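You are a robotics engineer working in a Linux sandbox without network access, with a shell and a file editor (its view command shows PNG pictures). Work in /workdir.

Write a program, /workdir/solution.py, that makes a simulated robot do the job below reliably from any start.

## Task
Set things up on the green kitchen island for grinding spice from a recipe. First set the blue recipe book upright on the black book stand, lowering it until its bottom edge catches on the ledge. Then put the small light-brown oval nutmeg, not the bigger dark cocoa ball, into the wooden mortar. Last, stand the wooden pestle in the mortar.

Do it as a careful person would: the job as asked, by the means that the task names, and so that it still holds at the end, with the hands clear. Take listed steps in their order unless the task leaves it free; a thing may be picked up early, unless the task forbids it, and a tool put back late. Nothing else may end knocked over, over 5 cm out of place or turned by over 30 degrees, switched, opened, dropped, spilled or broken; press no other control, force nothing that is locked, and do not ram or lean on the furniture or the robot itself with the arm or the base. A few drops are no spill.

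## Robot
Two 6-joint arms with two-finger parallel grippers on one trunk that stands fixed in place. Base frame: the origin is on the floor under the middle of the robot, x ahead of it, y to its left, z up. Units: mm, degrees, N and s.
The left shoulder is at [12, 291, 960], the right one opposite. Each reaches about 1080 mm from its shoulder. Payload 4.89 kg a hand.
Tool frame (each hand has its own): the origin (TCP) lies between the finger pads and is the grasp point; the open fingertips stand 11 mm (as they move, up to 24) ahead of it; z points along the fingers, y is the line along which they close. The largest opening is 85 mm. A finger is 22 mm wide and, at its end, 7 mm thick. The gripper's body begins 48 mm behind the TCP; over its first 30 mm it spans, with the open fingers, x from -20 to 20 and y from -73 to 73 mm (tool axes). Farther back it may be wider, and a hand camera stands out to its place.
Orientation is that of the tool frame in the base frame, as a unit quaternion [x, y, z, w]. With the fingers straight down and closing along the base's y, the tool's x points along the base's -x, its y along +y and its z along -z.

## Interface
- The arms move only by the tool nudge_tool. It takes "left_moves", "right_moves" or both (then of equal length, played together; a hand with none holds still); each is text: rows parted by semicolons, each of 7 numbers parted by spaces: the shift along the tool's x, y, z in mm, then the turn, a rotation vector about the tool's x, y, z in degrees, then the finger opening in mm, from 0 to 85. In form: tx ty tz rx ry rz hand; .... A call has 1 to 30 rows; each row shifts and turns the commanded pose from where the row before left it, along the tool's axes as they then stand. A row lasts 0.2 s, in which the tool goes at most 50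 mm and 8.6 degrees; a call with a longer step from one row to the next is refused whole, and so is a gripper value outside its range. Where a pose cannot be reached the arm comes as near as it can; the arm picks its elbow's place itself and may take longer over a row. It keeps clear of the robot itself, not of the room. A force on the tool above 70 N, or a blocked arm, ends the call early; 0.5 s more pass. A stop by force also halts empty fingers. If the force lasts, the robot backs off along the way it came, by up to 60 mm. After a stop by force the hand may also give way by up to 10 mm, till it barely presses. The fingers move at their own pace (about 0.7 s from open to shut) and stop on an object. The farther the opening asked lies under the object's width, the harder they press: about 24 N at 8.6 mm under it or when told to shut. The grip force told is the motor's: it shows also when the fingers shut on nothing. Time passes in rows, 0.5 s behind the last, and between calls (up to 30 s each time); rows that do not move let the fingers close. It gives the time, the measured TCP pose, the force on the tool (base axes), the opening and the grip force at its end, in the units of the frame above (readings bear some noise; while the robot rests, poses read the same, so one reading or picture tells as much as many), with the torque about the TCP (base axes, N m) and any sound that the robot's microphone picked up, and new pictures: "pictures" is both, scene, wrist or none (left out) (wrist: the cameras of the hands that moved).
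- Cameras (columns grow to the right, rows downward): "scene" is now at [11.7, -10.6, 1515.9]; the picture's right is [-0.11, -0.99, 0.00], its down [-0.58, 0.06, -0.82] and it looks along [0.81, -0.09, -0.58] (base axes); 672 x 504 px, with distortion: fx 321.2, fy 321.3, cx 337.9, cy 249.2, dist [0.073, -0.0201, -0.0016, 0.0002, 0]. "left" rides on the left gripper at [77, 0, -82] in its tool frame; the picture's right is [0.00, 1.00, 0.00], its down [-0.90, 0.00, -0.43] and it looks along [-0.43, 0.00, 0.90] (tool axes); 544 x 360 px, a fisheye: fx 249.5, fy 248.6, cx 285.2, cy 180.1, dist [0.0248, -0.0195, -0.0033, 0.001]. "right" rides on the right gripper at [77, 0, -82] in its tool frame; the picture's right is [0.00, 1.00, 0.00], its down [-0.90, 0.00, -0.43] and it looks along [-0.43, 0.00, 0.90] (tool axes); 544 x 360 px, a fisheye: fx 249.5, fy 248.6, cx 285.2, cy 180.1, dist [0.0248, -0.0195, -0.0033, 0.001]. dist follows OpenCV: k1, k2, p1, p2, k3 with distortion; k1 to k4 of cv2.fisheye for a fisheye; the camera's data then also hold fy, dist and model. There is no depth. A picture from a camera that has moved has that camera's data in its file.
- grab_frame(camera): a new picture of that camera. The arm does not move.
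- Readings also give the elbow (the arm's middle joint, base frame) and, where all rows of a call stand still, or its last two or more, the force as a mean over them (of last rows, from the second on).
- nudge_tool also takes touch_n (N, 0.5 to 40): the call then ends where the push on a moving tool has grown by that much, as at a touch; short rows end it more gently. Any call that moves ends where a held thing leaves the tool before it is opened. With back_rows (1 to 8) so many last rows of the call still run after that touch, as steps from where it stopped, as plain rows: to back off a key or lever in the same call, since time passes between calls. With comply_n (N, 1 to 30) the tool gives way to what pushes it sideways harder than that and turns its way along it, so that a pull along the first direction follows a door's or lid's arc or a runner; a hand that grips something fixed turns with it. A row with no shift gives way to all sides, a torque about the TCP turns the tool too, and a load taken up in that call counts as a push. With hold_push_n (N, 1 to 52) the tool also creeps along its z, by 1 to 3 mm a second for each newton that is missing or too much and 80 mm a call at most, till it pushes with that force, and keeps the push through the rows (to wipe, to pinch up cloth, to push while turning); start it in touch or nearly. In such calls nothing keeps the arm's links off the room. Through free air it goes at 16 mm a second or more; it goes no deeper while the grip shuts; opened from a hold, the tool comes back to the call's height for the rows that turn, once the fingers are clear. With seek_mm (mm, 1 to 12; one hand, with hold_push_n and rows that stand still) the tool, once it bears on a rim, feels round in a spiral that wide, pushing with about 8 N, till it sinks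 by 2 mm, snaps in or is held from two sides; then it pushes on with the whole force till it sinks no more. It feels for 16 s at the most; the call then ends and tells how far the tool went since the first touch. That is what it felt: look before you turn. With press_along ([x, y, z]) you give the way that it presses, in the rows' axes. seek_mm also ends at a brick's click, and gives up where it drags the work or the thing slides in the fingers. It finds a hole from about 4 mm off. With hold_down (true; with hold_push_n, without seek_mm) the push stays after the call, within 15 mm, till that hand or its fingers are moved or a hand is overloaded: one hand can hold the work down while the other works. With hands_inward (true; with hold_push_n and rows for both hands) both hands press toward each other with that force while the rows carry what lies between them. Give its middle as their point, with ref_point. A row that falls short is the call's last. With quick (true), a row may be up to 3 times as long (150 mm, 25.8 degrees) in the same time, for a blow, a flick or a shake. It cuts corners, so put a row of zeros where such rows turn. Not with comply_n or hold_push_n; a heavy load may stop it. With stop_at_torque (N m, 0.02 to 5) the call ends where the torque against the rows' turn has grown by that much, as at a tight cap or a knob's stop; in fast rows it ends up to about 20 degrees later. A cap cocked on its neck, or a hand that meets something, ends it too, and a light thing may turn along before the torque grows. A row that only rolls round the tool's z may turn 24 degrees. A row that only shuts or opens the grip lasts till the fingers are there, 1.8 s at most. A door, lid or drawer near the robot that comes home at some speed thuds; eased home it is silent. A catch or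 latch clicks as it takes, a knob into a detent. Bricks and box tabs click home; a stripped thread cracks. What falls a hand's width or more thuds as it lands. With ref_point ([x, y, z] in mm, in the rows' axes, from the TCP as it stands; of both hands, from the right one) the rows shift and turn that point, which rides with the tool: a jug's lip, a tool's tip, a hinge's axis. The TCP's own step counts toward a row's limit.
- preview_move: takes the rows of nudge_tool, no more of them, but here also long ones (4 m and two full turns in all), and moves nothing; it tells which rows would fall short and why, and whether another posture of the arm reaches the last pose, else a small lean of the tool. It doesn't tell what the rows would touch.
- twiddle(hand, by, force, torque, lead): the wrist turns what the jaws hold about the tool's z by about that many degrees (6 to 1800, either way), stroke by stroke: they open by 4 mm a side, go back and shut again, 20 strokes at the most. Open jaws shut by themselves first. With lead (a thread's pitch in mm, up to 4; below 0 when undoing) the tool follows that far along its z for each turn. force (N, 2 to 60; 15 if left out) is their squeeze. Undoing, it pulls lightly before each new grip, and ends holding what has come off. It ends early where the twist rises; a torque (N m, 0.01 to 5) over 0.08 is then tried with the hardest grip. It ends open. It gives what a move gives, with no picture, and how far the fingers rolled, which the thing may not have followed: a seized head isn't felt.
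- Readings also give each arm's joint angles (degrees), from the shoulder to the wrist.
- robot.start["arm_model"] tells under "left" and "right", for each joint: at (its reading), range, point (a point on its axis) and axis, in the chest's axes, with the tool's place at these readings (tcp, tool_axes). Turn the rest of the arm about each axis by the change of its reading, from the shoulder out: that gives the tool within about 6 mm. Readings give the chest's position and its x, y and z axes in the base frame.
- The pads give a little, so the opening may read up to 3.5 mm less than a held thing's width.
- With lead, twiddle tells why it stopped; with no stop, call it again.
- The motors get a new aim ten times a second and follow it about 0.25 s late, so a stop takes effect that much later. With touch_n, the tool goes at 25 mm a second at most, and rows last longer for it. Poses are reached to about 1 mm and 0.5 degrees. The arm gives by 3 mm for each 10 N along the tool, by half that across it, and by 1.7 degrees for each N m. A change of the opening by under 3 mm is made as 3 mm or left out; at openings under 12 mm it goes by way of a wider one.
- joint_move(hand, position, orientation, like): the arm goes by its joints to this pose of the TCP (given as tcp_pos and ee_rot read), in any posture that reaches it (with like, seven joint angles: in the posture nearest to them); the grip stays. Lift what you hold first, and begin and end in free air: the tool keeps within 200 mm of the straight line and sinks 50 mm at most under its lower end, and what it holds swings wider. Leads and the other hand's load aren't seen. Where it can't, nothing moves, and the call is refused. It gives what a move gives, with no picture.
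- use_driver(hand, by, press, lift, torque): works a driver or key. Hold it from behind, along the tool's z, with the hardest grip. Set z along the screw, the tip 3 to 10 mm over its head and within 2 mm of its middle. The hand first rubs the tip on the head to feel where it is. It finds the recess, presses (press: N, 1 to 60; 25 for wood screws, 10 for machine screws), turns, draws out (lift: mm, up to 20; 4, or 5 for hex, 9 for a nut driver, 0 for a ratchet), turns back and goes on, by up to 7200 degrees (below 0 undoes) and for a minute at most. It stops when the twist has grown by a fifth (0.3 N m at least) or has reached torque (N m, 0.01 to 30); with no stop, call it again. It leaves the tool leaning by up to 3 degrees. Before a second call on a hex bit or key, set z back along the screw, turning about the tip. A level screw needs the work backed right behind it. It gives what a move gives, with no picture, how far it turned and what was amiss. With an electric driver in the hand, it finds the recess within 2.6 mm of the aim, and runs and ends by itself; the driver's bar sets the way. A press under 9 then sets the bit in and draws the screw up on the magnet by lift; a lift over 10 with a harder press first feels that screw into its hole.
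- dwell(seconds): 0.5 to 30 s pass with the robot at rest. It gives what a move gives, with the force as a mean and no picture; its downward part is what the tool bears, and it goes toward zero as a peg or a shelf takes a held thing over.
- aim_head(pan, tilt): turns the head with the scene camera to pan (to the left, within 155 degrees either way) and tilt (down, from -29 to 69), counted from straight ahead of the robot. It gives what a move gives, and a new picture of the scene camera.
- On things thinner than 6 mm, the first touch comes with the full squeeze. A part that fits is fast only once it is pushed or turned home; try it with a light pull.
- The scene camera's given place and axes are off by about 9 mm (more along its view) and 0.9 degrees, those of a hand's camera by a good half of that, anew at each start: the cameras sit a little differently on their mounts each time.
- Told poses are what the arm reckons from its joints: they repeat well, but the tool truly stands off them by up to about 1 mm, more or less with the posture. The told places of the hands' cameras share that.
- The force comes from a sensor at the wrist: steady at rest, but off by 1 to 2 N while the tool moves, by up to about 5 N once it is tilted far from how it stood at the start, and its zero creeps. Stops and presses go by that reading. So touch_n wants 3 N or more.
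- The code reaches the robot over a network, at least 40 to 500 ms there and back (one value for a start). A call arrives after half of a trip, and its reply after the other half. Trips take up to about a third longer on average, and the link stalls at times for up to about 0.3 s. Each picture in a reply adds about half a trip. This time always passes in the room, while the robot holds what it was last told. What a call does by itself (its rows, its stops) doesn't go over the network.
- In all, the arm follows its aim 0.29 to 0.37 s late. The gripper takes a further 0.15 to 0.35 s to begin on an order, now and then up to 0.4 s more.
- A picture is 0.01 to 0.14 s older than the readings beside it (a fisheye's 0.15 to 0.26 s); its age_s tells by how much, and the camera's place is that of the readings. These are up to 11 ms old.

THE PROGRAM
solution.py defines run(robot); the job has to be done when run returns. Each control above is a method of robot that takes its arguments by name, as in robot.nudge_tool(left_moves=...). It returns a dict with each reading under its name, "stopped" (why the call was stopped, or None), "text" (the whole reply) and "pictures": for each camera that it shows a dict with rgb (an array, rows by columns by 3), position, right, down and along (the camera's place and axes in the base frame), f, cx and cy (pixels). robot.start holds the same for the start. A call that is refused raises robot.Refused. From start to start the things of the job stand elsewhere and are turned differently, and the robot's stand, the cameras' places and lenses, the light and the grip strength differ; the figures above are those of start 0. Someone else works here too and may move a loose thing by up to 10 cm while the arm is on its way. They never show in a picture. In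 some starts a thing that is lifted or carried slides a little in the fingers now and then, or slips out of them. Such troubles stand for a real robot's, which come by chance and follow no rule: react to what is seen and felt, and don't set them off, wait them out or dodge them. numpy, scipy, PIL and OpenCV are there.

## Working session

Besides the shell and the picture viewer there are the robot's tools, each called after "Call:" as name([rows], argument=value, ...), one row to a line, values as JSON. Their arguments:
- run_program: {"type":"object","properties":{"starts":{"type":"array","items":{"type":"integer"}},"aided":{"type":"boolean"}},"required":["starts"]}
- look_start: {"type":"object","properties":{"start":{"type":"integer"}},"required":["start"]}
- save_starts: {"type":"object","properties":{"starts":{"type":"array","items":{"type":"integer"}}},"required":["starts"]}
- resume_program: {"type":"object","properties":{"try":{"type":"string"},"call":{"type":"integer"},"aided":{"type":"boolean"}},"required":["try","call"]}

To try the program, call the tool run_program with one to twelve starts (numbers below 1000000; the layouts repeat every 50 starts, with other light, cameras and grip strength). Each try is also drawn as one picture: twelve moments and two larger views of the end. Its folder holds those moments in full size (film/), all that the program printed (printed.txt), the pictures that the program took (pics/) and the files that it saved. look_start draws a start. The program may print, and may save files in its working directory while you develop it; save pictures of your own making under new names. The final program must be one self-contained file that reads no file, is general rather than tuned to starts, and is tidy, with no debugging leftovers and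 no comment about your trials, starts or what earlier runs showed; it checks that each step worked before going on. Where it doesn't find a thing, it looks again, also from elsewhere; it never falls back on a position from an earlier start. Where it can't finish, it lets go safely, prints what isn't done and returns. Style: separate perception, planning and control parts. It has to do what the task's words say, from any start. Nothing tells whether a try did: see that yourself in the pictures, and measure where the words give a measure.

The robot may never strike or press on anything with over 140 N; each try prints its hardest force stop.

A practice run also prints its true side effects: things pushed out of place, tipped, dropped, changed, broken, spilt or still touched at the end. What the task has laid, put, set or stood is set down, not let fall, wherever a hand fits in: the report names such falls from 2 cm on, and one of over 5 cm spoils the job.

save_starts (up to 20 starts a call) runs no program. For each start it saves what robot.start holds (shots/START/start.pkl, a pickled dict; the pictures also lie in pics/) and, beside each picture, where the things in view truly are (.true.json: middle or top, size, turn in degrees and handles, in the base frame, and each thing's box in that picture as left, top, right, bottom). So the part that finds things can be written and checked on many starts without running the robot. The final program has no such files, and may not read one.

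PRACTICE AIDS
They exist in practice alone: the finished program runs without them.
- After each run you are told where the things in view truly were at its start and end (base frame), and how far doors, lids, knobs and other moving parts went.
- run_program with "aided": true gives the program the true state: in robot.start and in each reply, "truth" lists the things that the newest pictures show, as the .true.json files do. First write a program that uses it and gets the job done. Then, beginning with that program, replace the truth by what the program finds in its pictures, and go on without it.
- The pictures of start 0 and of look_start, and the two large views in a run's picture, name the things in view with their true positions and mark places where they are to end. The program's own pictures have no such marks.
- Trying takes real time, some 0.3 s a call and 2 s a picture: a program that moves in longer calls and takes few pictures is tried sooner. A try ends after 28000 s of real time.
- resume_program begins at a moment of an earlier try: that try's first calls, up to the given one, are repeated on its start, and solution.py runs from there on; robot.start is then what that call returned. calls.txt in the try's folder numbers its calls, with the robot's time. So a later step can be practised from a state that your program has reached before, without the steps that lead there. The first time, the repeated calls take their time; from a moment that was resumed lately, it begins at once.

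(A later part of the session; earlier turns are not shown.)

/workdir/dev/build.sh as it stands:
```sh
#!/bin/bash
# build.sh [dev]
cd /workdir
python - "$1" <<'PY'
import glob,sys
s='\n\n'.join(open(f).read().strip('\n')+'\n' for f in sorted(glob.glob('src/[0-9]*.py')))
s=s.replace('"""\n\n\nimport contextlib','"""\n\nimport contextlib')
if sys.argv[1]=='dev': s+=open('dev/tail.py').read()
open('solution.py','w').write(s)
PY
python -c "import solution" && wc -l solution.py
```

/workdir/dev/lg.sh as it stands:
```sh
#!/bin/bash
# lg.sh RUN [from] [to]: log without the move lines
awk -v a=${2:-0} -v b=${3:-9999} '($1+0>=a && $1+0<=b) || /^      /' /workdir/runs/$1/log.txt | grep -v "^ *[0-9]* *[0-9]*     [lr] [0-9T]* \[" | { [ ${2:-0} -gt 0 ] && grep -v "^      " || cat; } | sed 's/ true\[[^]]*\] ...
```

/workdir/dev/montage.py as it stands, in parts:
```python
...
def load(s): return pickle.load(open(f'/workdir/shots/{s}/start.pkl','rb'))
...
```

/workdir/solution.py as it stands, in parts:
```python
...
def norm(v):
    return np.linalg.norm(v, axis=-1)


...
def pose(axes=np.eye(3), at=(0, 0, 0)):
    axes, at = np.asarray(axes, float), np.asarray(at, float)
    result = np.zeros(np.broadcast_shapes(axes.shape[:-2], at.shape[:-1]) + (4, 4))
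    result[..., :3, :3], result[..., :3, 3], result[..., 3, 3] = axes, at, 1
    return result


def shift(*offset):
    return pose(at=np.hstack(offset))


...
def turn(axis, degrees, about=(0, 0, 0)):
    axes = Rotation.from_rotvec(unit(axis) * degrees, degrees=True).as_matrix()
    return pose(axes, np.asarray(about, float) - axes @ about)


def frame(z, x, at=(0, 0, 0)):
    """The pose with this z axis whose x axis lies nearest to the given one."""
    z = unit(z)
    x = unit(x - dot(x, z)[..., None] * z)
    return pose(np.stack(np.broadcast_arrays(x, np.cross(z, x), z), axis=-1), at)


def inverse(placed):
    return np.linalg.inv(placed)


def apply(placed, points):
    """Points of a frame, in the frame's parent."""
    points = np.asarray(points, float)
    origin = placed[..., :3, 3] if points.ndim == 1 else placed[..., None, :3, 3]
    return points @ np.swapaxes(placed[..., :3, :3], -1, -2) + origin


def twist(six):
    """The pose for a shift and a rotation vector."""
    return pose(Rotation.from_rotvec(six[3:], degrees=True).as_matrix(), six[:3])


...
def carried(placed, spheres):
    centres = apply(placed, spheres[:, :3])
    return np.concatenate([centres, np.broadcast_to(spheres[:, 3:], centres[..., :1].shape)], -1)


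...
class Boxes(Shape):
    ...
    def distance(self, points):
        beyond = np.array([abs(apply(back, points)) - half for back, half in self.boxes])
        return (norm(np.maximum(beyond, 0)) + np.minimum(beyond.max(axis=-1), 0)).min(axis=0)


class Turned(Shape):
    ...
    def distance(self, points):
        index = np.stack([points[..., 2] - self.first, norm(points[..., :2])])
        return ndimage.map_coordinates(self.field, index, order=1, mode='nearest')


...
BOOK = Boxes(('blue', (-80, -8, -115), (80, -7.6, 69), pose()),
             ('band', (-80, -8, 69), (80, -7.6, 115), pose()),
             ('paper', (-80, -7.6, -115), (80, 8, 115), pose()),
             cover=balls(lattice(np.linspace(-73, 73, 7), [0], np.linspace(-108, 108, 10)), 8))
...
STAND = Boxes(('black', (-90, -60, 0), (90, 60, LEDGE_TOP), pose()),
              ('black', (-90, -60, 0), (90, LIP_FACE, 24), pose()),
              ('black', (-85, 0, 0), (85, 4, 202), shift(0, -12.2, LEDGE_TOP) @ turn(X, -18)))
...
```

```bash
cd /workdir && python - <<'E'
import pickle,numpy as np
import solution as S
from scipy.spatial.transform import Rotation as R
c=pickle.load(open('runs/039_start312/rec.pkl','rb'))
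def tool(r): return S.pose(R.from_quat(r['right_ee_rot']).as_matrix(),r['right_tcp_pos'])
t0=tool(c[46][2]); print(c[47][2]['stopped'], c[47][2].get('sound'), c[48][2].get('sound'), [k for k in c[48][2] if 'sound' in k or 'heard' in k])
z=S.turn(S.Y,45)[:3,:3]@-S.Z
g=S.frame(z,-np.cross(S.Y,z),(62,0,73)); print(np.round(z,2))
stand=S.shift(903,-6,940)@S.turn(S.Z,-176)
t=t0
for row in c[47][1]['right_moves'].split(';'):
    v=np.array(row.split(),float); t=t@S.twist(v[:6]); b=t@S.inverse(g)
    sp=S.carried(b,S.BOOK.cover)
    print(np.round(t[:3,3]),np.round(b[:3,3]),'low',round((sp[:,2]-8).min()),'stand',round((S.STAND.distance(S.apply(S.inverse(stand),sp[:,:3]))-8).min()),'step',round(S.norm(v[:3])),round(S.norm(v[3:6]),1), 'lever',round(abs(np.cross(b[:3,3]-t[:3,3],S.Z)@t[:3,1])))
print(c[46][2]['right_torque'],c[46][2]['right_wrist_force'],c[47][2]['t']-c[46][2]['t'])
E
```

```text
stopped in row 10 (right hand): the held thing left the tool; the commanded pose is now the measured one None None []
[-0.71  0.   -0.71]
[ 508.  -59. 1182.] [ 526.   13. 1122.] low 1004 stand 263 step 0 0.0 lever 67
[ 535.  -59. 1188.] [ 557.    9. 1125.] low 1009 stand 232 step 28 4.8 lever 64
[ 563.  -58. 1196.] [ 589.    6. 1130.] low 1016 stand 201 step 29 4.7 lever 62
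[ 591.  -57. 1204.] [ 621.    3. 1136.] low 1023 stand 167 step 29 4.8 lever 61
[ 619.  -55. 1212.] [6.530e+02 1.000e+00 1.143e+03] low 1032 stand 136 step 29 4.9 lever 60
[ 644.  -54. 1221.] [ 6.830e+02 -1.000e+00  1.151e+03] low 1040 stand 112 step 27 4.7 lever 59
[ 669.  -51. 1231.] [ 713.   -3. 1161.] low 1049 stand 97 step 27 4.8 lever 60
[ 691.  -49. 1240.] [ 739.   -4. 1170.] low 1058 stand 84 step 24 4.6 lever 60
[ 691.  -49. 1240.] [ 739.   -4. 1170.] low 1058 stand 84 step 0 0.0 lever 60
[ 718.  -44. 1231.] [ 768.   -3. 1160.] low 1048 stand 67 step 28 3.4 lever 60
[ 740.  -40. 1222.] [ 792.   -2. 1151.] low 1038 stand 54 step 24 2.9 lever 59
[ 740.  -40. 1222.] [ 792.   -2. 1151.] low 1038 stand 54 step 0 0.0 lever 59
[ 740.  -40. 1222.] [ 792.   -2. 1151.] low 1038 stand 54 step 0 0.0 lever 59
[ 740.  -40. 1222.] [ 792.   -2. 1151.] low 1038 stand 54 step 0 0.0 lever 59
[-0.53, 0.14, -0.12] [-0.6, 0.9, 2.1] 2.799999999999983
```

```bash
cd /workdir && dev/lg.sh 039_start301 88 135; dev/lg.sh 039_start302 60 84; dev/lg.sh 039_start300 60 85 | grep nutmeg | tail -2;  dev/lg.sh 039_start309 60 115 | grep nutmeg | tail -2
```

```text
 91 270 locate pestle v2 True [0.67/146] err[ 3 -2 0] yaw-180.0 tilt9 up90 pep-7/131.4
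 95 285 PRINT Trying again: the pestle slipped out of the fingers.
 97 285 locate pestle v2 True [0.65/112] err[1 0 1] yaw-178.0 tilt121 up90 pep-7/105.1
 97 285 PICK_UP pestle
 97 285 grasp left cost237 gap38 so90 at[10 -4 3] z[-0.94 0.34 0. ] phi-90 s1
102 294 locate pestle v2 True [0.65/141] err[1 0 1] yaw-178.0 tilt121 up90 pep-7/84.1
105 308 SET_DOWN pestle
105 308 PRINT Trying again: the mortar is out of reach with this grasp.
109 320 locate mortar v2 True [0.62/226 s0.62/226] err[ 1 -1 0] yaw90.0 tilt0 up0 pep-7/67.3
109 320 locate stand v2 True [0.73/149] err[ 2 -2 0] yaw-158.0 tilt0 up0
109 320 locate book v2 True [0.83/305] err[ 1 -1 1] yaw-158.0 tilt7 up25
109 320 locate nutmeg v2 False [0.00/0 s0.31/57 0.42/25] err[0 1 1] yaw-100.0 tilt6 up102 pep-7/67.3
109 320 SET_DOWN pestle
109 320 PRINT Trying again: the mortar is out of reach with this grasp.
113 333 locate mortar v2 True [0.65/195] err[ 1 -1 0] yaw90.0 tilt0 up0 pep-7/53.8
113 333 locate stand v2 True [0.73/61] err[ 2 -3 0] yaw-158.0 tilt0 up0
113 333 locate book v2 True [0.67/48] err[ 1 -1 1] yaw-158.0 tilt7 up25
113 333 locate nutmeg v2 False [0.28/31 s0.20/21 0.34/29] err[0 1 1] yaw-101.0 tilt7 up102 pep-7/53.8
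113 333 SET_DOWN pestle
113 333 PRINT Trying again: the mortar is out of reach with this grasp.
117 345 locate mortar v2 True [0.52/222 s0.53/222] err[ 1 -1 0] yaw90.0 tilt0 up0 pep-7/43.0
117 345 locate stand v2 True [0.64/53] err[ 2 -3 0] yaw-158.0 tilt0 up0
117 345 locate book v2 True [0.47/79 s0.45/102 0.45/102] err[ 1 -2 1] yaw-158.0 tilt7 up25
117 345 locate nutmeg v2 False [0.00/0 s0.24/59 0.00/0] err[0 1 1] yaw-102.0 tilt8 up102 pep-7/43.0
117 345 SET_DOWN pestle
117 345 PUT_BACK pestle
123 364 locate pestle v2 True [0.51/147 s0.57/147 0.18/34] err[ 1 -1 2] yaw-178.0 tilt117 up90 pep-7/34.4
123 364 PICK_UP pestle
123 364 grasp left cost8 gap50 so90 at[ 6 0 22] z[-0.87 0. -0.5 ] phi-60 s1
128 378 locate pestle v2 True [0.57/148 s0.62/148] err[0 0 1] yaw-178.0 tilt117 up90 pep-7/27.5
131 393 SET_DOWN pestle
131 393 goal at[ 4 22 135] up0
135 402 locate mortar v2 True [0.71/129] err[ 1 -1 0] yaw90.0 tilt0 up0 pep-7/22.0
135 402 follow True [0.62/93 0.65/98] [ 0.5 -0.1 1.2 0.1 1.4 0.1] err[-1 0 1] yaw-146.0 tilt150
135 402 goal at[ 4 22 135] up0
 69 204 PRINT Trying again: the nutmeg slipped out of the fingers.
 71 204 locate nutmeg v2 True [0.68/76] err[1 1 0] yaw74.0 tilt62 up90 pep45/2.5
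 71 204 PICK_UP nutmeg
 71 204 grasp left cost16 gap46 so90 at[16 0 0] z[-1. 0. 0.] phi-90 s-1
 76 216 locate nutmeg v2 True [0.68/81] err[1 1 0] yaw74.0 tilt62 up90 pep45/2.0
 69 186 SET_DOWN nutmeg
 84 217 locate nutmeg v2 True [0.62/63] err[0 0 1] yaw102.0 tilt9 up101 pep-6/87.8
 78 206 SET_DOWN nutmeg
 93 230 locate nutmeg v2 True [0.49/83 s0.18/20 0.54/75] err[0 0 3] yaw-114.0 tilt33 up90 pep27/54.3
```

Call:
run_program(starts=[317,320,321,322,324,325,326,328,329,330,331,332], aided=true)

```text
start 317: the program ran to its end; ended at 268 s after 105 calls; force stops 0; side effects: none; picture: runs/040_start317/film.png
truly, at the start (base frame, mm): recipe book middle [638.0, -290.0, 1048.0], turned -90.0 degrees; book stand middle [892.0, -2.0, 1041.0], turned -8.0 degrees; nutmeg middle [609.0, 10.0, 950.0], turned -57.0 degrees; wooden mortar middle [717.0, 198.0, 993.0], turned 67.0 degrees; pestle middle [809.0, 464.0, 961.0], turned -180.0 degrees; soup pot middle [580.0, -290.0, 1020.0], turned 90.0 degrees
truly, at the end (base frame, mm): recipe book middle [889.0, 1.0, 1059.0], turned -8.0 degrees; book stand middle [892.0, -2.0, 1041.0], turned -8.0 degrees; wooden mortar middle [717.0, 198.0, 993.0], turned 67.0 degrees; pestle middle [718.0, 220.0, 1075.0], turned 22.0 degrees; soup pot middle [580.0, -290.0, 1020.0], turned 90.0 degrees; cocoa ball middle [570.0, 330.0, 956.0], turned 90.0 degrees
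truly, parts that move: left island drawer slides from 0 (shut) to 343 (open) mm: 0 at the start, 0 to 0 on the way, 0 at the end
t268 calls106 real532 cpu49 mem371

start 320: the program ran to its end; ended at 289 s after 105 calls; force stops 0; side effects: none; picture: runs/040_start320/film.png
truly, at the start (base frame, mm): recipe book middle [638.0, -290.0, 1048.0], turned -90.0 degrees; book stand middle [908.0, 15.0, 1041.0], turned 142.0 degrees; nutmeg middle [619.0, 423.0, 950.0], turned -157.0 degrees; wooden mortar middle [761.0, 232.0, 993.0], turned 70.0 degrees; pestle middle [809.0, 463.0, 961.0], turned -180.0 degrees
truly, at the end (base frame, mm): recipe book middle [905.0, 14.0, 1059.0], turned 142.0 degrees; book stand middle [908.0, 15.0, 1041.0], turned 142.0 degrees; nutmeg middle [761.0, 201.0, 990.0], turned -110.0 degrees; wooden mortar middle [761.0, 232.0, 993.0], turned 70.0 degrees; pestle middle [773.0, 246.0, 1075.0], turned 15.0 degrees; soup pot middle [580.0, -290.0, 1020.0], turned 90.0 degrees; cocoa ball middle [570.0, 330.0, 956.0], turned 90.0 degrees
truly, parts that move: left island drawer slides from 0 (shut) to 343 (open) mm: 0 at the start, 0 to 0 on the way, 0 at the end
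t288 calls106 real578 cpu44 mem330

start 321: the program ran to its end; ended at 311 s after 122 calls; force stops 0; side effects: none; picture: runs/040_start321/film.png
truly, at the start (base frame, mm): recipe book middle [638.0, -340.0, 1048.0], turned -90.0 degrees; book stand middle [772.0, -34.0, 1041.0], turned -112.0 degrees; nutmeg middle [639.0, 312.0, 950.0], turned 127.0 degrees; wooden mortar middle [803.0, 167.0, 993.0], turned 4.0 degrees; pestle middle [809.0, 413.0, 961.0], turned -180.0 degrees
truly, at the end (base frame, mm): recipe book middle [747.0, -111.0, 1060.0], turned -113.0 degrees; book stand middle [745.0, -105.0, 1041.0], turned -113.0 degrees; nutmeg middle [787.0, 158.0, 990.0], turned -148.0 degrees; wooden mortar middle [802.0, 167.0, 993.0], turned 4.0 degrees; pestle middle [823.0, 172.0, 1075.0], turned -43.0 degrees; soup pot middle [580.0, -340.0, 1020.0], turned 90.0 degrees
truly, parts that move: left island drawer slides from 0 (shut) to 343 (open) mm: 0 at the start, 0 to 0 on the way, 0 at the end
t311 calls123 real613 cpu49 mem362

start 322: the program ran to its end; ended at 315 s after 112 calls; force stops 0; side effects: none; picture: runs/040_start322/film.png
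truly, at the start (base frame, mm): recipe book middle [638.0, -390.0, 1048.0], turned -90.0 degrees; book stand middle [866.0, -38.0, 1041.0], turned 103.0 degrees; nutmeg middle [502.0, 42.0, 950.0], turned 142.0 degrees; wooden mortar middle [769.0, 207.0, 993.0], turned -132.0 degrees; pestle middle [809.0, 364.0, 961.0], turned -180.0 degrees
truly, at the end (base frame, mm): recipe book middle [864.0, -41.0, 1059.0], turned 103.0 degrees; book stand middle [865.0, -38.0, 1041.0], turned 103.0 degrees; nutmeg middle [784.0, 228.0, 990.0], turned -114.0 degrees; wooden mortar middle [769.0, 207.0, 993.0], turned -132.0 degrees; pestle middle [771.0, 186.0, 1075.0], turned 87.0 degrees; soup pot middle [580.0, -390.0, 1020.0], turned 90.0 degrees
truly, parts that move: left island drawer slides from 0 (shut) to 343 (open) mm: 0 at the start, 0 to 0 on the way, 0 at the end
t315 calls113 real637 cpu42 mem355

start 324: the program ran to its end; ended at 288 s after 106 calls; force stops 0; side effects: none; picture: runs/040_start324/film.png
truly, at the start (base frame, mm): recipe book middle [638.0, -390.0, 1048.0], turned -90.0 degrees; book stand middle [852.0, -102.0, 1041.0], turned -46.0 degrees; nutmeg middle [477.0, 32.0, 950.0], turned -54.0 degrees; wooden mortar middle [758.0, 113.0, 993.0], turned -27.0 degrees; pestle middle [809.0, 363.0, 961.0], turned -180.0 degrees
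truly, at the end (base frame, mm): recipe book middle [851.0, -98.0, 1059.0], turned -46.0 degrees; book stand middle [852.0, -102.0, 1041.0], turned -46.0 degrees; nutmeg middle [737.0, 136.0, 990.0], turned -23.0 degrees; wooden mortar middle [757.0, 113.0, 993.0], turned -27.0 degrees; pestle middle [779.0, 109.0, 1075.0], turned -73.0 degrees; soup pot middle [580.0, -390.0, 1020.0], turned 90.0 degrees
truly, parts that move: left island drawer slides from 0 (shut) to 343 (open) mm: 0 at the start, 0 to 0 on the way, 0 at the end
t288 calls107 real566 cpu49 mem329

start 325: the program ran to its end; ended at 369 s after 115 calls; force stops 0; side effects: none; picture: runs/040_start325/film.png
truly, at the start (base frame, mm): recipe book middle [588.0, -290.0, 1048.0], turned -90.0 degrees; book stand middle [824.0, -26.0, 1041.0], turned 3.0 degrees; nutmeg middle [424.0, 197.0, 950.0], turned 61.0 degrees; wooden mortar middle [707.0, 273.0, 993.0], turned 32.0 degrees; pestle middle [759.0, 464.0, 961.0], turned -180.0 degrees
truly, at the end (base frame, mm): recipe book middle [821.0, -21.0, 1060.0], turned 3.0 degrees; book stand middle [824.0, -25.0, 1041.0], turned 3.0 degrees; nutmeg middle [685.0, 265.0, 990.0], turned 33.0 degrees; wooden mortar middle [707.0, 273.0, 993.0], turned 32.0 degrees; pestle middle [722.0, 289.0, 1075.0], turned -14.0 degrees; soup pot middle [530.0, -290.0, 1020.0], turned 90.0 degrees; cocoa ball middle [520.0, 330.0, 956.0], turned 90.0 degrees; lid middle [710.0, 570.0, 1052.0], turned -100.0 degrees
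truly, parts that move: left island drawer slides from 0 (shut) to 343 (open) mm: 0 at the start, 0 to 0 on the way, 0 at the end
34 Trying again: there is no free way for the arm.
t368 calls116 real709 cpu55 mem434

start 326: the program ran to its end; ended at 284 s after 110 calls; force stops 0; side effects: none; picture: runs/040_start326/film.png
truly, at the start (base frame, mm): recipe book middle [588.0, -340.0, 1048.0], turned -90.0 degrees; book stand middle [741.0, -66.0, 1041.0], turned 180.0 degrees; nutmeg middle [453.0, 68.0, 950.0], turned 151.0 degrees; wooden mortar middle [719.0, 110.0, 993.0], turned 173.0 degrees; pestle middle [759.0, 413.0, 961.0], turned -180.0 degrees; soup pot middle [530.0, -340.0, 1020.0], turned 90.0 degrees
truly, at the end (base frame, mm): recipe book middle [741.0, -71.0, 1060.0], turned 180.0 degrees; book stand middle [741.0, -66.0, 1041.0], turned 180.0 degrees; wooden mortar middle [719.0, 110.0, 993.0], turned 173.0 degrees; pestle middle [699.0, 107.0, 1075.0], turned 127.0 degrees; soup pot middle [530.0, -340.0, 1020.0], turned 90.0 degrees; lid middle [710.0, 520.0, 1052.0], turned -100.0 degrees; cocoa ball middle [520.0, 280.0, 956.0], turned 90.0 degrees
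truly, parts that move: left island drawer slides from 0 (shut) to 343 (open) mm: 0 at the start, 0 to 0 on the way, 0 at the end
t284 calls111 real600 cpu55 mem431

start 328: the program ran to its end; ended at 326 s after 114 calls; force stops 0; side effects: none; picture: runs/040_start328/film.png
truly, at the start (base frame, mm): recipe book middle [588.0, -390.0, 1048.0], turned -90.0 degrees; book stand middle [764.0, -95.0, 1041.0], turned -28.0 degrees; nutmeg middle [467.0, 8.0, 950.0], turned 162.0 degrees; wooden mortar middle [721.0, 95.0, 993.0], turned 98.0 degrees; pestle middle [759.0, 363.0, 961.0], turned -180.0 degrees; cocoa ball middle [520.0, 230.0, 956.0], turned 90.0 degrees
truly, at the end (base frame, mm): recipe book middle [762.0, -91.0, 1059.0], turned -28.0 degrees; book stand middle [764.0, -95.0, 1041.0], turned -28.0 degrees; wooden mortar middle [721.0, 95.0, 993.0], turned 97.0 degrees; pestle middle [716.0, 116.0, 1075.0], turned 50.0 degrees; soup pot middle [530.0, -390.0, 1020.0], turned 90.0 degrees; lid middle [710.0, 470.0, 1052.0], turned -100.0 degrees
truly, parts that move: left island drawer slides from 0 (shut) to 343 (open) mm: 0 at the start, 0 to 0 on the way, 0 at the end
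t326 calls115 real648 cpu60 mem336

start 329: the program ran to its end; ended at 298 s after 120 calls; force stops 0; side effects: none; picture: runs/040_start329/film.png
truly, at the start (base frame, mm): recipe book middle [588.0, -340.0, 1048.0], turned -90.0 degrees; book stand middle [791.0, -1.0, 1041.0], turned 50.0 degrees; nutmeg middle [619.0, 98.0, 950.0], turned 23.0 degrees; wooden mortar middle [662.0, 244.0, 993.0], turned -143.0 degrees; pestle middle [759.0, 413.0, 961.0], turned -180.0 degrees
truly, at the end (base frame, mm): recipe book middle [788.0, 2.0, 1060.0], turned 50.0 degrees; book stand middle [791.0, -1.0, 1041.0], turned 50.0 degrees; nutmeg middle [675.0, 271.0, 989.0], turned 56.0 degrees; wooden mortar middle [662.0, 244.0, 993.0], turned -143.0 degrees; pestle middle [648.0, 228.0, 1075.0], turned 170.0 degrees; soup pot middle [530.0, -340.0, 1020.0], turned 90.0 degrees; lid middle [710.0, 520.0, 1052.0], turned -100.0 degrees; cocoa ball middle [520.0, 280.0, 956.0], turned 90.0 degrees
truly, parts that move: left island drawer slides from 0 (shut) to 343 (open) mm: 0 at the start, 0 to 0 on the way, 0 at the end
54 Trying again: no hand can take the recipe book where it lies.
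t298 calls121 real610 cpu60 mem441

start 330: the program ran to its end; ended at 306 s after 110 calls; force stops 0; side effects: none; picture: runs/040_start330/film.png
truly, at the start (base frame, mm): recipe book middle [588.0, -340.0, 1048.0], turned -90.0 degrees; book stand middle [647.0, -6.0, 1041.0], turned -133.0 degrees; nutmeg middle [407.0, -14.0, 950.0], turned -53.0 degrees; wooden mortar middle [687.0, 210.0, 993.0], turned 12.0 degrees; pestle middle [759.0, 413.0, 961.0], turned -180.0 degrees
truly, at the end (base frame, mm): recipe book middle [650.0, -10.0, 1060.0], turned -133.0 degrees; book stand middle [647.0, -6.0, 1041.0], turned -133.0 degrees; nutmeg middle [666.0, 197.0, 990.0], turned 6.0 degrees; wooden mortar middle [687.0, 210.0, 993.0], turned 12.0 degrees; pestle middle [708.0, 216.0, 1075.0], turned -36.0 degrees; soup pot middle [530.0, -340.0, 1020.0], turned 90.0 degrees; lid middle [710.0, 520.0, 1052.0], turned -100.0 degrees; cocoa ball middle [520.0, 280.0, 956.0], turned 90.0 degrees
truly, parts that move: left island drawer slides from 0 (shut) to 343 (open) mm: 0 at the start, 0 to 0 on the way, 0 at the end
t306 calls111 real613 cpu40 mem430

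start 331: the program ran to its end; ended at 316 s after 110 calls; force stops 0; side effects: none; picture: runs/040_start331/film.png
truly, at the start (base frame, mm): recipe book middle [588.0, -290.0, 1048.0], turned -90.0 degrees; book stand middle [821.0, 46.0, 1041.0], turned 171.0 degrees; nutmeg middle [414.0, 46.0, 950.0], turned -68.0 degrees; wooden mortar middle [665.0, 294.0, 993.0], turned -43.0 degrees; pestle middle [759.0, 464.0, 961.0], turned -180.0 degrees; soup pot middle [530.0, -290.0, 1020.0], turned 90.0 degrees
truly, at the end (base frame, mm): recipe book middle [820.0, 44.0, 1060.0], turned 171.0 degrees; book stand middle [821.0, 46.0, 1041.0], turned 171.0 degrees; nutmeg middle [643.0, 303.0, 989.0], turned -64.0 degrees; wooden mortar middle [665.0, 294.0, 993.0], turned -43.0 degrees; pestle middle [683.0, 283.0, 1075.0], turned -90.0 degrees; soup pot middle [530.0, -290.0, 1020.0], turned 90.0 degrees; cocoa ball middle [520.0, 330.0, 956.0], turned 90.0 degrees; lid middle [710.0, 570.0, 1052.0], turned -100.0 degrees
truly, parts that move: left island drawer slides from 0 (shut) to 343 (open) mm: 0 at the start, 0 to 0 on the way, 0 at the end
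t316 calls111 real631 cpu40 mem389

start 332: the program ran to its end; ended at 357 s after 112 calls; force stops 0; side effects: none; picture: runs/040_start332/film.png
truly, at the start (base frame, mm): recipe book middle [638.0, -340.0, 1048.0], turned -90.0 degrees; book stand middle [808.0, -13.0, 1041.0], turned 35.0 degrees; nutmeg middle [678.0, 170.0, 950.0], turned -125.0 degrees; wooden mortar middle [780.0, 200.0, 993.0], turned 90.0 degrees; pestle middle [809.0, 413.0, 961.0], turned -180.0 degrees
truly, at the end (base frame, mm): recipe book middle [807.0, -11.0, 1059.0], turned 35.0 degrees; book stand middle [808.0, -13.0, 1041.0], turned 35.0 degrees; nutmeg middle [788.0, 171.0, 989.0], turned 124.0 degrees; wooden mortar middle [780.0, 200.0, 993.0], turned 90.0 degrees; pestle middle [783.0, 222.0, 1075.0], turned 40.0 degrees; soup pot middle [580.0, -340.0, 1020.0], turned 90.0 degrees
truly, parts that move: left island drawer slides from 0 (shut) to 343 (open) mm: 0 at the start, 0 to 0 on the way, 0 at the end
t357 calls113 real669 cpu51 mem369
```

```bash
cd /workdir; for s in 317 326 328; do dev/lg.sh 040_start$s 60 200 | grep "locate nutmeg" | tail -1; grep "locate nutmeg" runs/040_start$s/log.txt | tail -1 | grep -o "true\[[^]]*\]"; done; dev/lg.sh 040_start329 44 66
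```

```text
 78 186 locate nutmeg v2 True [0.61/64 s0.05/58 0.64/70] err[ 0 -1 0] yaw-114.0 tilt13 up102 pep22/245.6
true[703 179 990]
 83 202 locate nutmeg v2 True [0.47/81 s0.00/73 0.69/87] err[1 0 4] yaw-163.0 tilt12 up90 pep17/160.9
true[745 111 990]
 87 244 locate nutmeg v2 True [0.60/64 s0.00/89 0.66/68] err[-1 1 3] yaw91.0 tilt9 up90 pep-2/86.4
true[721  69 990]
 46 122 locate stand v2 True [0.54/145 s0.54/146] err[ 2 -1 0] yaw50.0 tilt0 up0
 46 122 follow True [0.67/126 0.66/126] [ 0.3 -0.1 0.7 -0. -0.1 0.2] err[0 0 2] yaw50.0 tilt1
 46 122 goal at[ 0 -10 120] up18
 50 128 locate stand v2 True [0.48/144 s0.48/144] err[ 3 -2 0] yaw50.0 tilt0 up0
 50 128 follow True [0.67/117 0.67/116] [-0.1 -0. 0.1 -0.1 -0. 0.1] err[0 0 2] yaw50.0 tilt0
 54 136 locate book v2 True [0.24/130 s0.59/180 0.55/202 0.26/42] err[-2 -8 2] yaw50.0 tilt6 up27
 54 136 PICK_UP book
 54 136 PRINT Trying again: no hand can take the book where it lies.
 62 161 locate mortar v4 True [0.78/155] err[1 2 0] yaw-143.0 tilt0 up0 pep-2/15.2
 62 161 locate stand v4 True [0.72/257] err[ 1 -1 0] yaw50.0 tilt0 up0
 62 161 locate book v4 True [0.81/591] err[-1 -1 0] yaw50.0 tilt6 up25
 62 161 locate nutmeg v4 True [0.73/74] err[0 2 0] yaw23.0 tilt0 up90 pep-3/16.1
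 62 161 PICK_UP nutmeg
 62 161 grasp left cost14 gap46 so90 at[16 0 0] z[-1. 0. 0.] phi-90 s-1
```

```bash
cd /workdir && cat src/40_views.py src/50_fit.py
```

```text
# =============================================================================
# Perception: pictures
# =============================================================================

def ramp(value, zero, one):
    return np.clip((value - zero) / (one - zero), 0, 1)


def pick(image, pixels):
    """Interpolated values of an image at pixels; zero outside it."""
    flat = pixels.reshape(-1, 2).astype(np.float32)
    rows = np.pad(flat, ((0, -len(flat) % 256 + 256), (0, 0))).reshape(-1, 256, 2)
    values = cv2.remap(image, rows, None, cv2.INTER_LINEAR).reshape((-1,) + image.shape[2:])
    return values[:len(flat)].reshape(pixels.shape[:-1] + image.shape[2:])


class Camera:
    """What belongs to one camera: its lens, the error of its mount and the table's colour in it."""

    def __init__(self, picture):
        self.fisheye = picture['model'] == 'fisheye'
        self.focal = np.array([picture['f'], picture['fy']])
        self.centre = np.array([picture['cx'], picture['cy']])
        self.distortion = np.array(picture['dist'])
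        self.correction = pose()
        self.table_colour = None

    def project(self, points):
        k, depth = self.distortion, points[..., 2]
        if self.fisheye:
            radius = norm(points[..., :2]) + 1e-9
            slant = np.minimum(np.arctan2(radius, depth), 1.5)
            bent = slant * np.polyval([*k[3::-1], 1], slant ** 2)
            return points[..., :2] * (bent / radius)[..., None] * self.focal + self.centre
        x, y = np.clip(np.moveaxis(points[..., :2], -1, 0) / np.maximum(depth, 1e-3), -1.5, 1.5)
        r2 = x * x + y * y
        gain = 1 + r2 * (k[0] + r2 * (k[1] + r2 * k[4]))
        bent = [x * gain + 2 * k[2] * x * y + k[3] * (r2 + 2 * x * x),
                y * gain + 2 * k[3] * x * y + k[2] * (r2 + 2 * y * y)]
        return np.stack(bent, axis=-1) * self.focal + self.centre


class View:
    """One picture, with the robot's body as it stood when the picture was taken."""

    def __init__(self, picture, camera, body):
        self.camera, self.body = camera, body
        self.rgb = picture['rgb'].astype(np.float32)
        self.told = frame(picture['along'], np.array(picture['right'], float), picture['position'])
        self.smooth = cv2.GaussianBlur(np.sqrt(self.rgb), (0, 0), 0.7)
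        logs = np.log(cv2.GaussianBlur(self.rgb, (0, 0), 0.9) + 8)
        self.tints = np.dstack([logs[..., 0] - logs[..., 1], logs[..., 2] - logs[..., 1], logs[..., 1]])
        self.inside = np.zeros(self.rgb.shape[:2], np.float32)
        self.inside[3:-3, 3:-3] = 1
        if camera.fisheye:
            self.inside *= norm(lattice(*map(range, self.inside.shape)) - camera.centre[::-1]) < 262

    @property
    def placed(self):
        return self.told @ self.camera.correction

    @property
    def eye(self):
        return self.placed[:3, 3]

    def project(self, points):
        return self.camera.project(apply(inverse(self.placed), points))

    @cached_property
    def colours(self):
        """For each pixel, from 0 to 1, how well it shows each colour."""
        red, blue, light = np.moveaxis(self.tints - self.camera.table_colour, -1, 0)
        shade = ramp(light, -0.3, -1.3)
        table = ramp(np.hypot(red - 0.03 * shade, blue - 0.05 * shade), 0.12, 0.07) * ramp(light, -1.6, -1.2)
        wood = ramp(red, 0.17, 0.33) * ramp(blue, 0.4, 0.25) * ramp(blue, -0.6, -0.4)
        dull = ramp(red, 0.48, 0.33) * ramp(blue, 0.55, 0.4)
        grey = dull * (1 - table) * ramp(blue, -0.1, 0)
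        pale = np.interp(light, (-1.3, -0.5), (0.35, 1))
        return {'table': table,
                'wood': wood,
                'tan': wood * ramp(blue, 0.12, 0.04) * ramp(blue, -0.35, -0.2) * pale,
                'blue': ramp(blue - red, 0.3, 0.5),
                'band': ramp(blue, -0.08, -0.17) * ramp(red, 0.3, 0.2),
                'paper': grey * ramp(light, -0.9, 0.1),
                'black': dull * (1 - 0.6 * table) * ramp(light, -0.1, -0.7)}

    @cached_property
    def nearness(self):
        """For each pixel, one over the distance to the robot's own body; zero where that is not in view."""
        near = np.zeros_like(self.inside)
        circle = np.array([heading(a) for a in range(0, 360, 45)])
        body = carried(inverse(self.placed), self.body)
        for *centre, radius in sorted(body, key=lambda ball: ball[3] - norm(ball[:3])):
            if centre[2] > radius:
                ring = self.camera.project(apply(frame(centre, X + Y, centre), circle * (radius + 2)))
                cv2.fillConvexPoly(near, ring.round().astype(np.int32), 1 / (norm(centre) - radius))
        return near

    @cached_property
    def uncovered(self):
        return self.inside * (self.nearness == 0)

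    def shows(self, points):
        """Which of the points lie in the picture and are not behind the robot's body."""
        pixels = self.project(points)
        return (pick(self.inside, pixels) > 0.99) & (pick(self.nearness, pixels) * (norm(points - self.eye) + 10) < 1)


def learn_table_colour(views):
    spots = lattice(range(450, 1000, 15), range(-500, 500, 15), [TABLE]).reshape(-1, 3)
    tints = np.vstack([pick(view.tints, view.project(spots)) for view in views])
    green = (tints[:, 0] < 0.1) & (tints[:, 1] < -0.1) & (tints[:, 2] > 3.3)
    if green.sum() < 100:
        raise Trouble('the green table top is not in view')
    views[0].camera.table_colour = np.median(tints[green], axis=0)


# =============================================================================
# Perception: fitting models to pictures
# =============================================================================

REACHES = (16, 12, 8, 4, 2.5, 2.5)
NEAREST = 30.0


@dataclass
class Sighting:
    """A fitted pose, the share of its visible outline that the pictures bear out, and that outline's size."""
    placed: np.ndarray
    support: float
    seen: int

    @property
    def rating(self):
        return self.support * self.seen / (self.seen + 20)


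def trace(view, points, outward, inner, reach, finest=0.9):
    """Looks for the edge next to each outline point.

    inner(pixels) tells how well pixels show the inner colour. Gives the normals of the planes through
    the eye and each edge, scaled to pixels, the edges' offsets and how clear they are. A pixel
    counts as no smaller than finest mm, as the models are no truer than that.
    """
    scale = np.maximum(norm(points - view.eye) / view.camera.focal[0], finest)
    offsets = np.arange(-reach - 3.5, reach + 3.6, 0.5)
    pixels = view.project(points[:, None] + outward[:, None] * (scale[:, None] * offsets)[..., None])
    colour = pick(view.smooth, pixels)
    step = (colour[:, 4:] - colour[:, :-4])[:, 4:-4]
    strength = np.sqrt(dot(step, step) + 6 * (step[..., 0] - step[..., 1]) ** 2)
    match = ndimage.uniform_filter1d(inner(pixels), 5, axis=1)
    contrast = (match[:, :-8] - match[:, 8:])[:, 2:-2]
    offsets = offsets[6:-6]
    merit = strength * np.clip(contrast, 0.05, 0.5) * (1 - 0.4 * (offsets / reach) ** 2)
    rows, best = np.arange(len(points)), merit.argmax(axis=1).clip(1, len(offsets) - 2)
    before, peak, after = (strength[rows, best + i] for i in (-1, 0, 1))
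    found = offsets[best] + 0.25 * np.clip((after - before) / np.maximum(2 * peak - before - after, 1e-3), -2, 2)
    clear = ramp(peak, 0.4, 1.2) * (0.2 + 0.8 * ramp(contrast[rows, best], 0, 0.4)) * (abs(found) < reach)
    rays = unit(points + outward * (scale * found)[:, None] - view.eye)
    return (outward - rays * dot(outward, rays)[:, None]) / scale[:, None], found, clear


def solve_pose(guess, spread, measure, reaches):
    """The pose that best lays an outline on its edges, within the given spread about the guess.

    measure(pose, reach) gives the outline points and what trace() gives for them.
    """
    six, spread = np.zeros(6), np.maximum(spread, 1e-3)
    for reach in reaches:
        placed = guess @ twist(six)
        points, normals, found, clear = measure(placed, reach)
        if len(points) < 6:
            return Sighting(guess, 0.0, len(points))
        normals = normals @ placed[:3, :3]
        slopes = np.c_[normals, np.radians(np.cross(apply(inverse(placed), points), normals))]
        change = np.zeros(6)
        for tolerance in np.geomspace(reach, 0.25 * reach, 5):
            weights = clear / (1 + ((found - slopes @ change) / tolerance) ** 2) / 4
            change = np.linalg.solve(slopes.T * weights @ slopes + np.diag(spread ** -2),
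                                     slopes.T * weights @ found - six / spread ** 2)
        six += change
    support = np.mean(clear * ramp(abs(found - slopes @ change), 2, 1))
    return Sighting(guess @ twist(six), float(support), len(points))


def hidden(points, eyes, things):
    """Which of the points one of the things hides from each eye."""
    rays = (eyes[..., None, :] - points)[..., None, :]
    steps = np.arange(10, min(norm(rays).max(initial=0), 600) + 1, 7)
    sight = points[:, None] + unit(rays) * np.minimum(steps, norm(rays))[..., None]
    result = np.zeros(rays.shape[:-2], bool)
    for thing in things:
        result |= thing.distance(sight, 4).min(axis=-1, initial=4) < 3
    return result


def seen_against(points, eye, things):
    """Which of the points have one of the things behind them, or so nearly that its edge may pass for theirs."""
    rays, steps = (points - eye)[:, None], np.arange(10, 400, 7)
    sight = points[:, None] + unit(rays) * steps[:, None]
    margins = np.minimum(REACHES[-1] * (1 + steps / norm(rays)), 14)
    result = np.zeros(len(points), bool)
    for thing in things:
        result |= np.any(thing.distance(sight, 15) < margins, axis=-1)
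    return result


def visible_outline(shape, placed, view, others):
    """The outline points that are not too near, not hidden and not lost against a thing of the same colour."""
    points, outward, colours = shape.outline(apply(inverse(placed), view.eye), 2 / view.camera.focal[0])
    points, outward = apply(placed, points), outward @ placed[:3, :3].T
    keep = view.shows(points) & (norm(points - view.eye) > NEAREST)
    keep[keep] = ~hidden(points[keep], view.eye, others)
    alike = [other for other in others if other.shape.colours[0] == shape.colours[0]]
    keep[keep] = ~seen_against(points[keep], view.eye, alike)
    return points[keep], outward[keep], colours[keep]


def colour_match(view, colours, pixels):
    match = np.zeros(pixels.shape[:-1])
    for name in set(colours):
        match[colours == name] = pick(view.colours[name], pixels[colours == name])
    return match


def align(shape, guess, spread, views, others, reaches, axes):
    """Refines a guessed pose on the edges in the pictures; spread counts along and about the given axes."""
    offset = inverse(axes) @ guess

    def measure(placed, reach):
        parts = []
        for view in views:
            points, outward, colours = visible_outline(shape, placed @ offset, view, others)
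            parts.append((points, *trace(view, points, outward, lambda at: colour_match(view, colours, at), reach)))
        return [np.concatenate(column) for column in zip(*parts)]

    sighting = solve_pose(axes, spread, measure, reaches)
    sighting.placed = sighting.placed @ offset
    return sighting


def speckled_side(mortar, view, others):
    """Points from the middle of the mortar's floor to where peppercorns lie; the longer, the surer."""
    spots = lattice(range(-44, 45), range(-44, 45), [MORTAR_FLOOR + 2])[:, :, 0]
    points, floor = apply(mortar.placed, spots), norm(spots[..., :2]) < 33
    shown = floor & view.shows(points)
    shown[shown] = ~hidden(points[shown], view.eye, [mortar, *others])
    if shown.sum() < 0.6 * floor.sum():
        return np.zeros(3)
    pits = cv2.morphologyEx(pick(view.tints, view.project(points))[..., 2], cv2.MORPH_BLACKHAT,
                            cv2.getStructuringElement(cv2.MORPH_ELLIPSE, (9, 9)))[shown]
    pits = np.minimum(pits / (pits.mean() + 1e-3), 3)
    return (pits - pits.mean()) @ spots[shown] / floor.sum() * (300 / norm(view.eye - mortar.centre)) ** 4


MOUNT_SPREAD = np.array([16, 16, 32, 0.9, 0.9, 0.9])
FINGER_EDGES = (
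    ((10.77, 47.67, 6.54), (10.77, 44.42, 6.54), 4), ((8.77, 42.92, 10.53), (-8.77, 42.92, 10.53), 8),
    ((-10.77, 42.52, 5), (-10.77, 42.52, -24), 12), ((10.77, 49.17, -2), (10.77, 49.17, 6), 4),
    ((12.05, 70.53, -66), (12.05, 72.99, -47), 12), ((16.94, 27.86, -52), (16.94, 19.3, -62), 10),
    ((16.94, 33.16, -64), (16.94, 39.11, -57), 5), ((7.59, 68, -35), (7.59, 63, -33.72), 3),
    ((9.98, 15, -49.46), (9.98, 9, -49.46), 5))


def calibrate(views, tool):
    """Finds how a hand camera truly sits, from the edges of its open fingers in the mean of its pictures.

    tool is the hand's pose in the last of the views.
    """
    camera, mount = views[-1].camera, inverse(tool) @ views[-1].told
    camera.correction = pose()
    mean = View({'rgb': np.mean([view.rgb for view in views], axis=0), 'position': (0, 0, 0), 'along': Z, 'right': X},
                camera, None)
    points, outward = [], []
    for (a, b, count), side in itertools.product(FINGER_EDGES, (1, -1)):
        a, b = apply(inverse(mount), np.array([a, b]) * [1, side, 1])
        points += [a + (b - a) * (i + 0.5) / count for i in range(count)]
        outward += [side * unit(np.cross(a, b))] * count
    points, outward = np.array(points), np.array(outward)
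    dark = ramp(mean.tints[..., 2], np.median(mean.tints[..., 2]), 3.0)

    def merits(shifts):
        inner, outer = (camera.project((points + outward * aside)[::2] + shifts[:, None]) for aside in (-0.9, 0.9))
        contrast = np.clip(pick(dark, inner) - pick(dark, outer), -0.1, 0.25) * (pick(dark, inner) > 0.2)
        return np.sum(pick(mean.inside, inner) * pick(mean.inside, outer) * (contrast - 0.05), axis=1)

    def measure(placed, reach):
        at = apply(placed, points)
        keep = pick(mean.inside, camera.project(at)) > 0.99
        return at[keep], *trace(mean, at[keep], outward[keep], lambda pixels: 3 * pick(dark, pixels), reach, 0)

    trials = lattice(range(-15, 16), range(-15, 16), range(-26, 27, 2)).reshape(31, -1, 3)
    guess = shift(trials.reshape(-1, 3)[np.argmax([merits(row) for row in trials])])
    camera.correction = inverse(solve_pose(guess, MOUNT_SPREAD, measure, (4, 3, 2, 2)).placed)
```

```bash
cd /workdir && dev/build.sh && python -m pyflakes solution.py 2>&1 | head; grep -n -i -E "truth|open\(|pickle|debug|trial|todo" solution.py; md5sum solution.py
```

```text
1921 solution.py
python3.13: No module named pyflakes
721:    trials = lattice(range(-15, 16), range(-15, 16), range(-26, 27, 2)).reshape(31, -1, 3)
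722:    guess = shift(trials.reshape(-1, 3)[np.argmax([merits(row) for row in trials])])
977159d28e2f71c26ba9a635918830a2  solution.py
```

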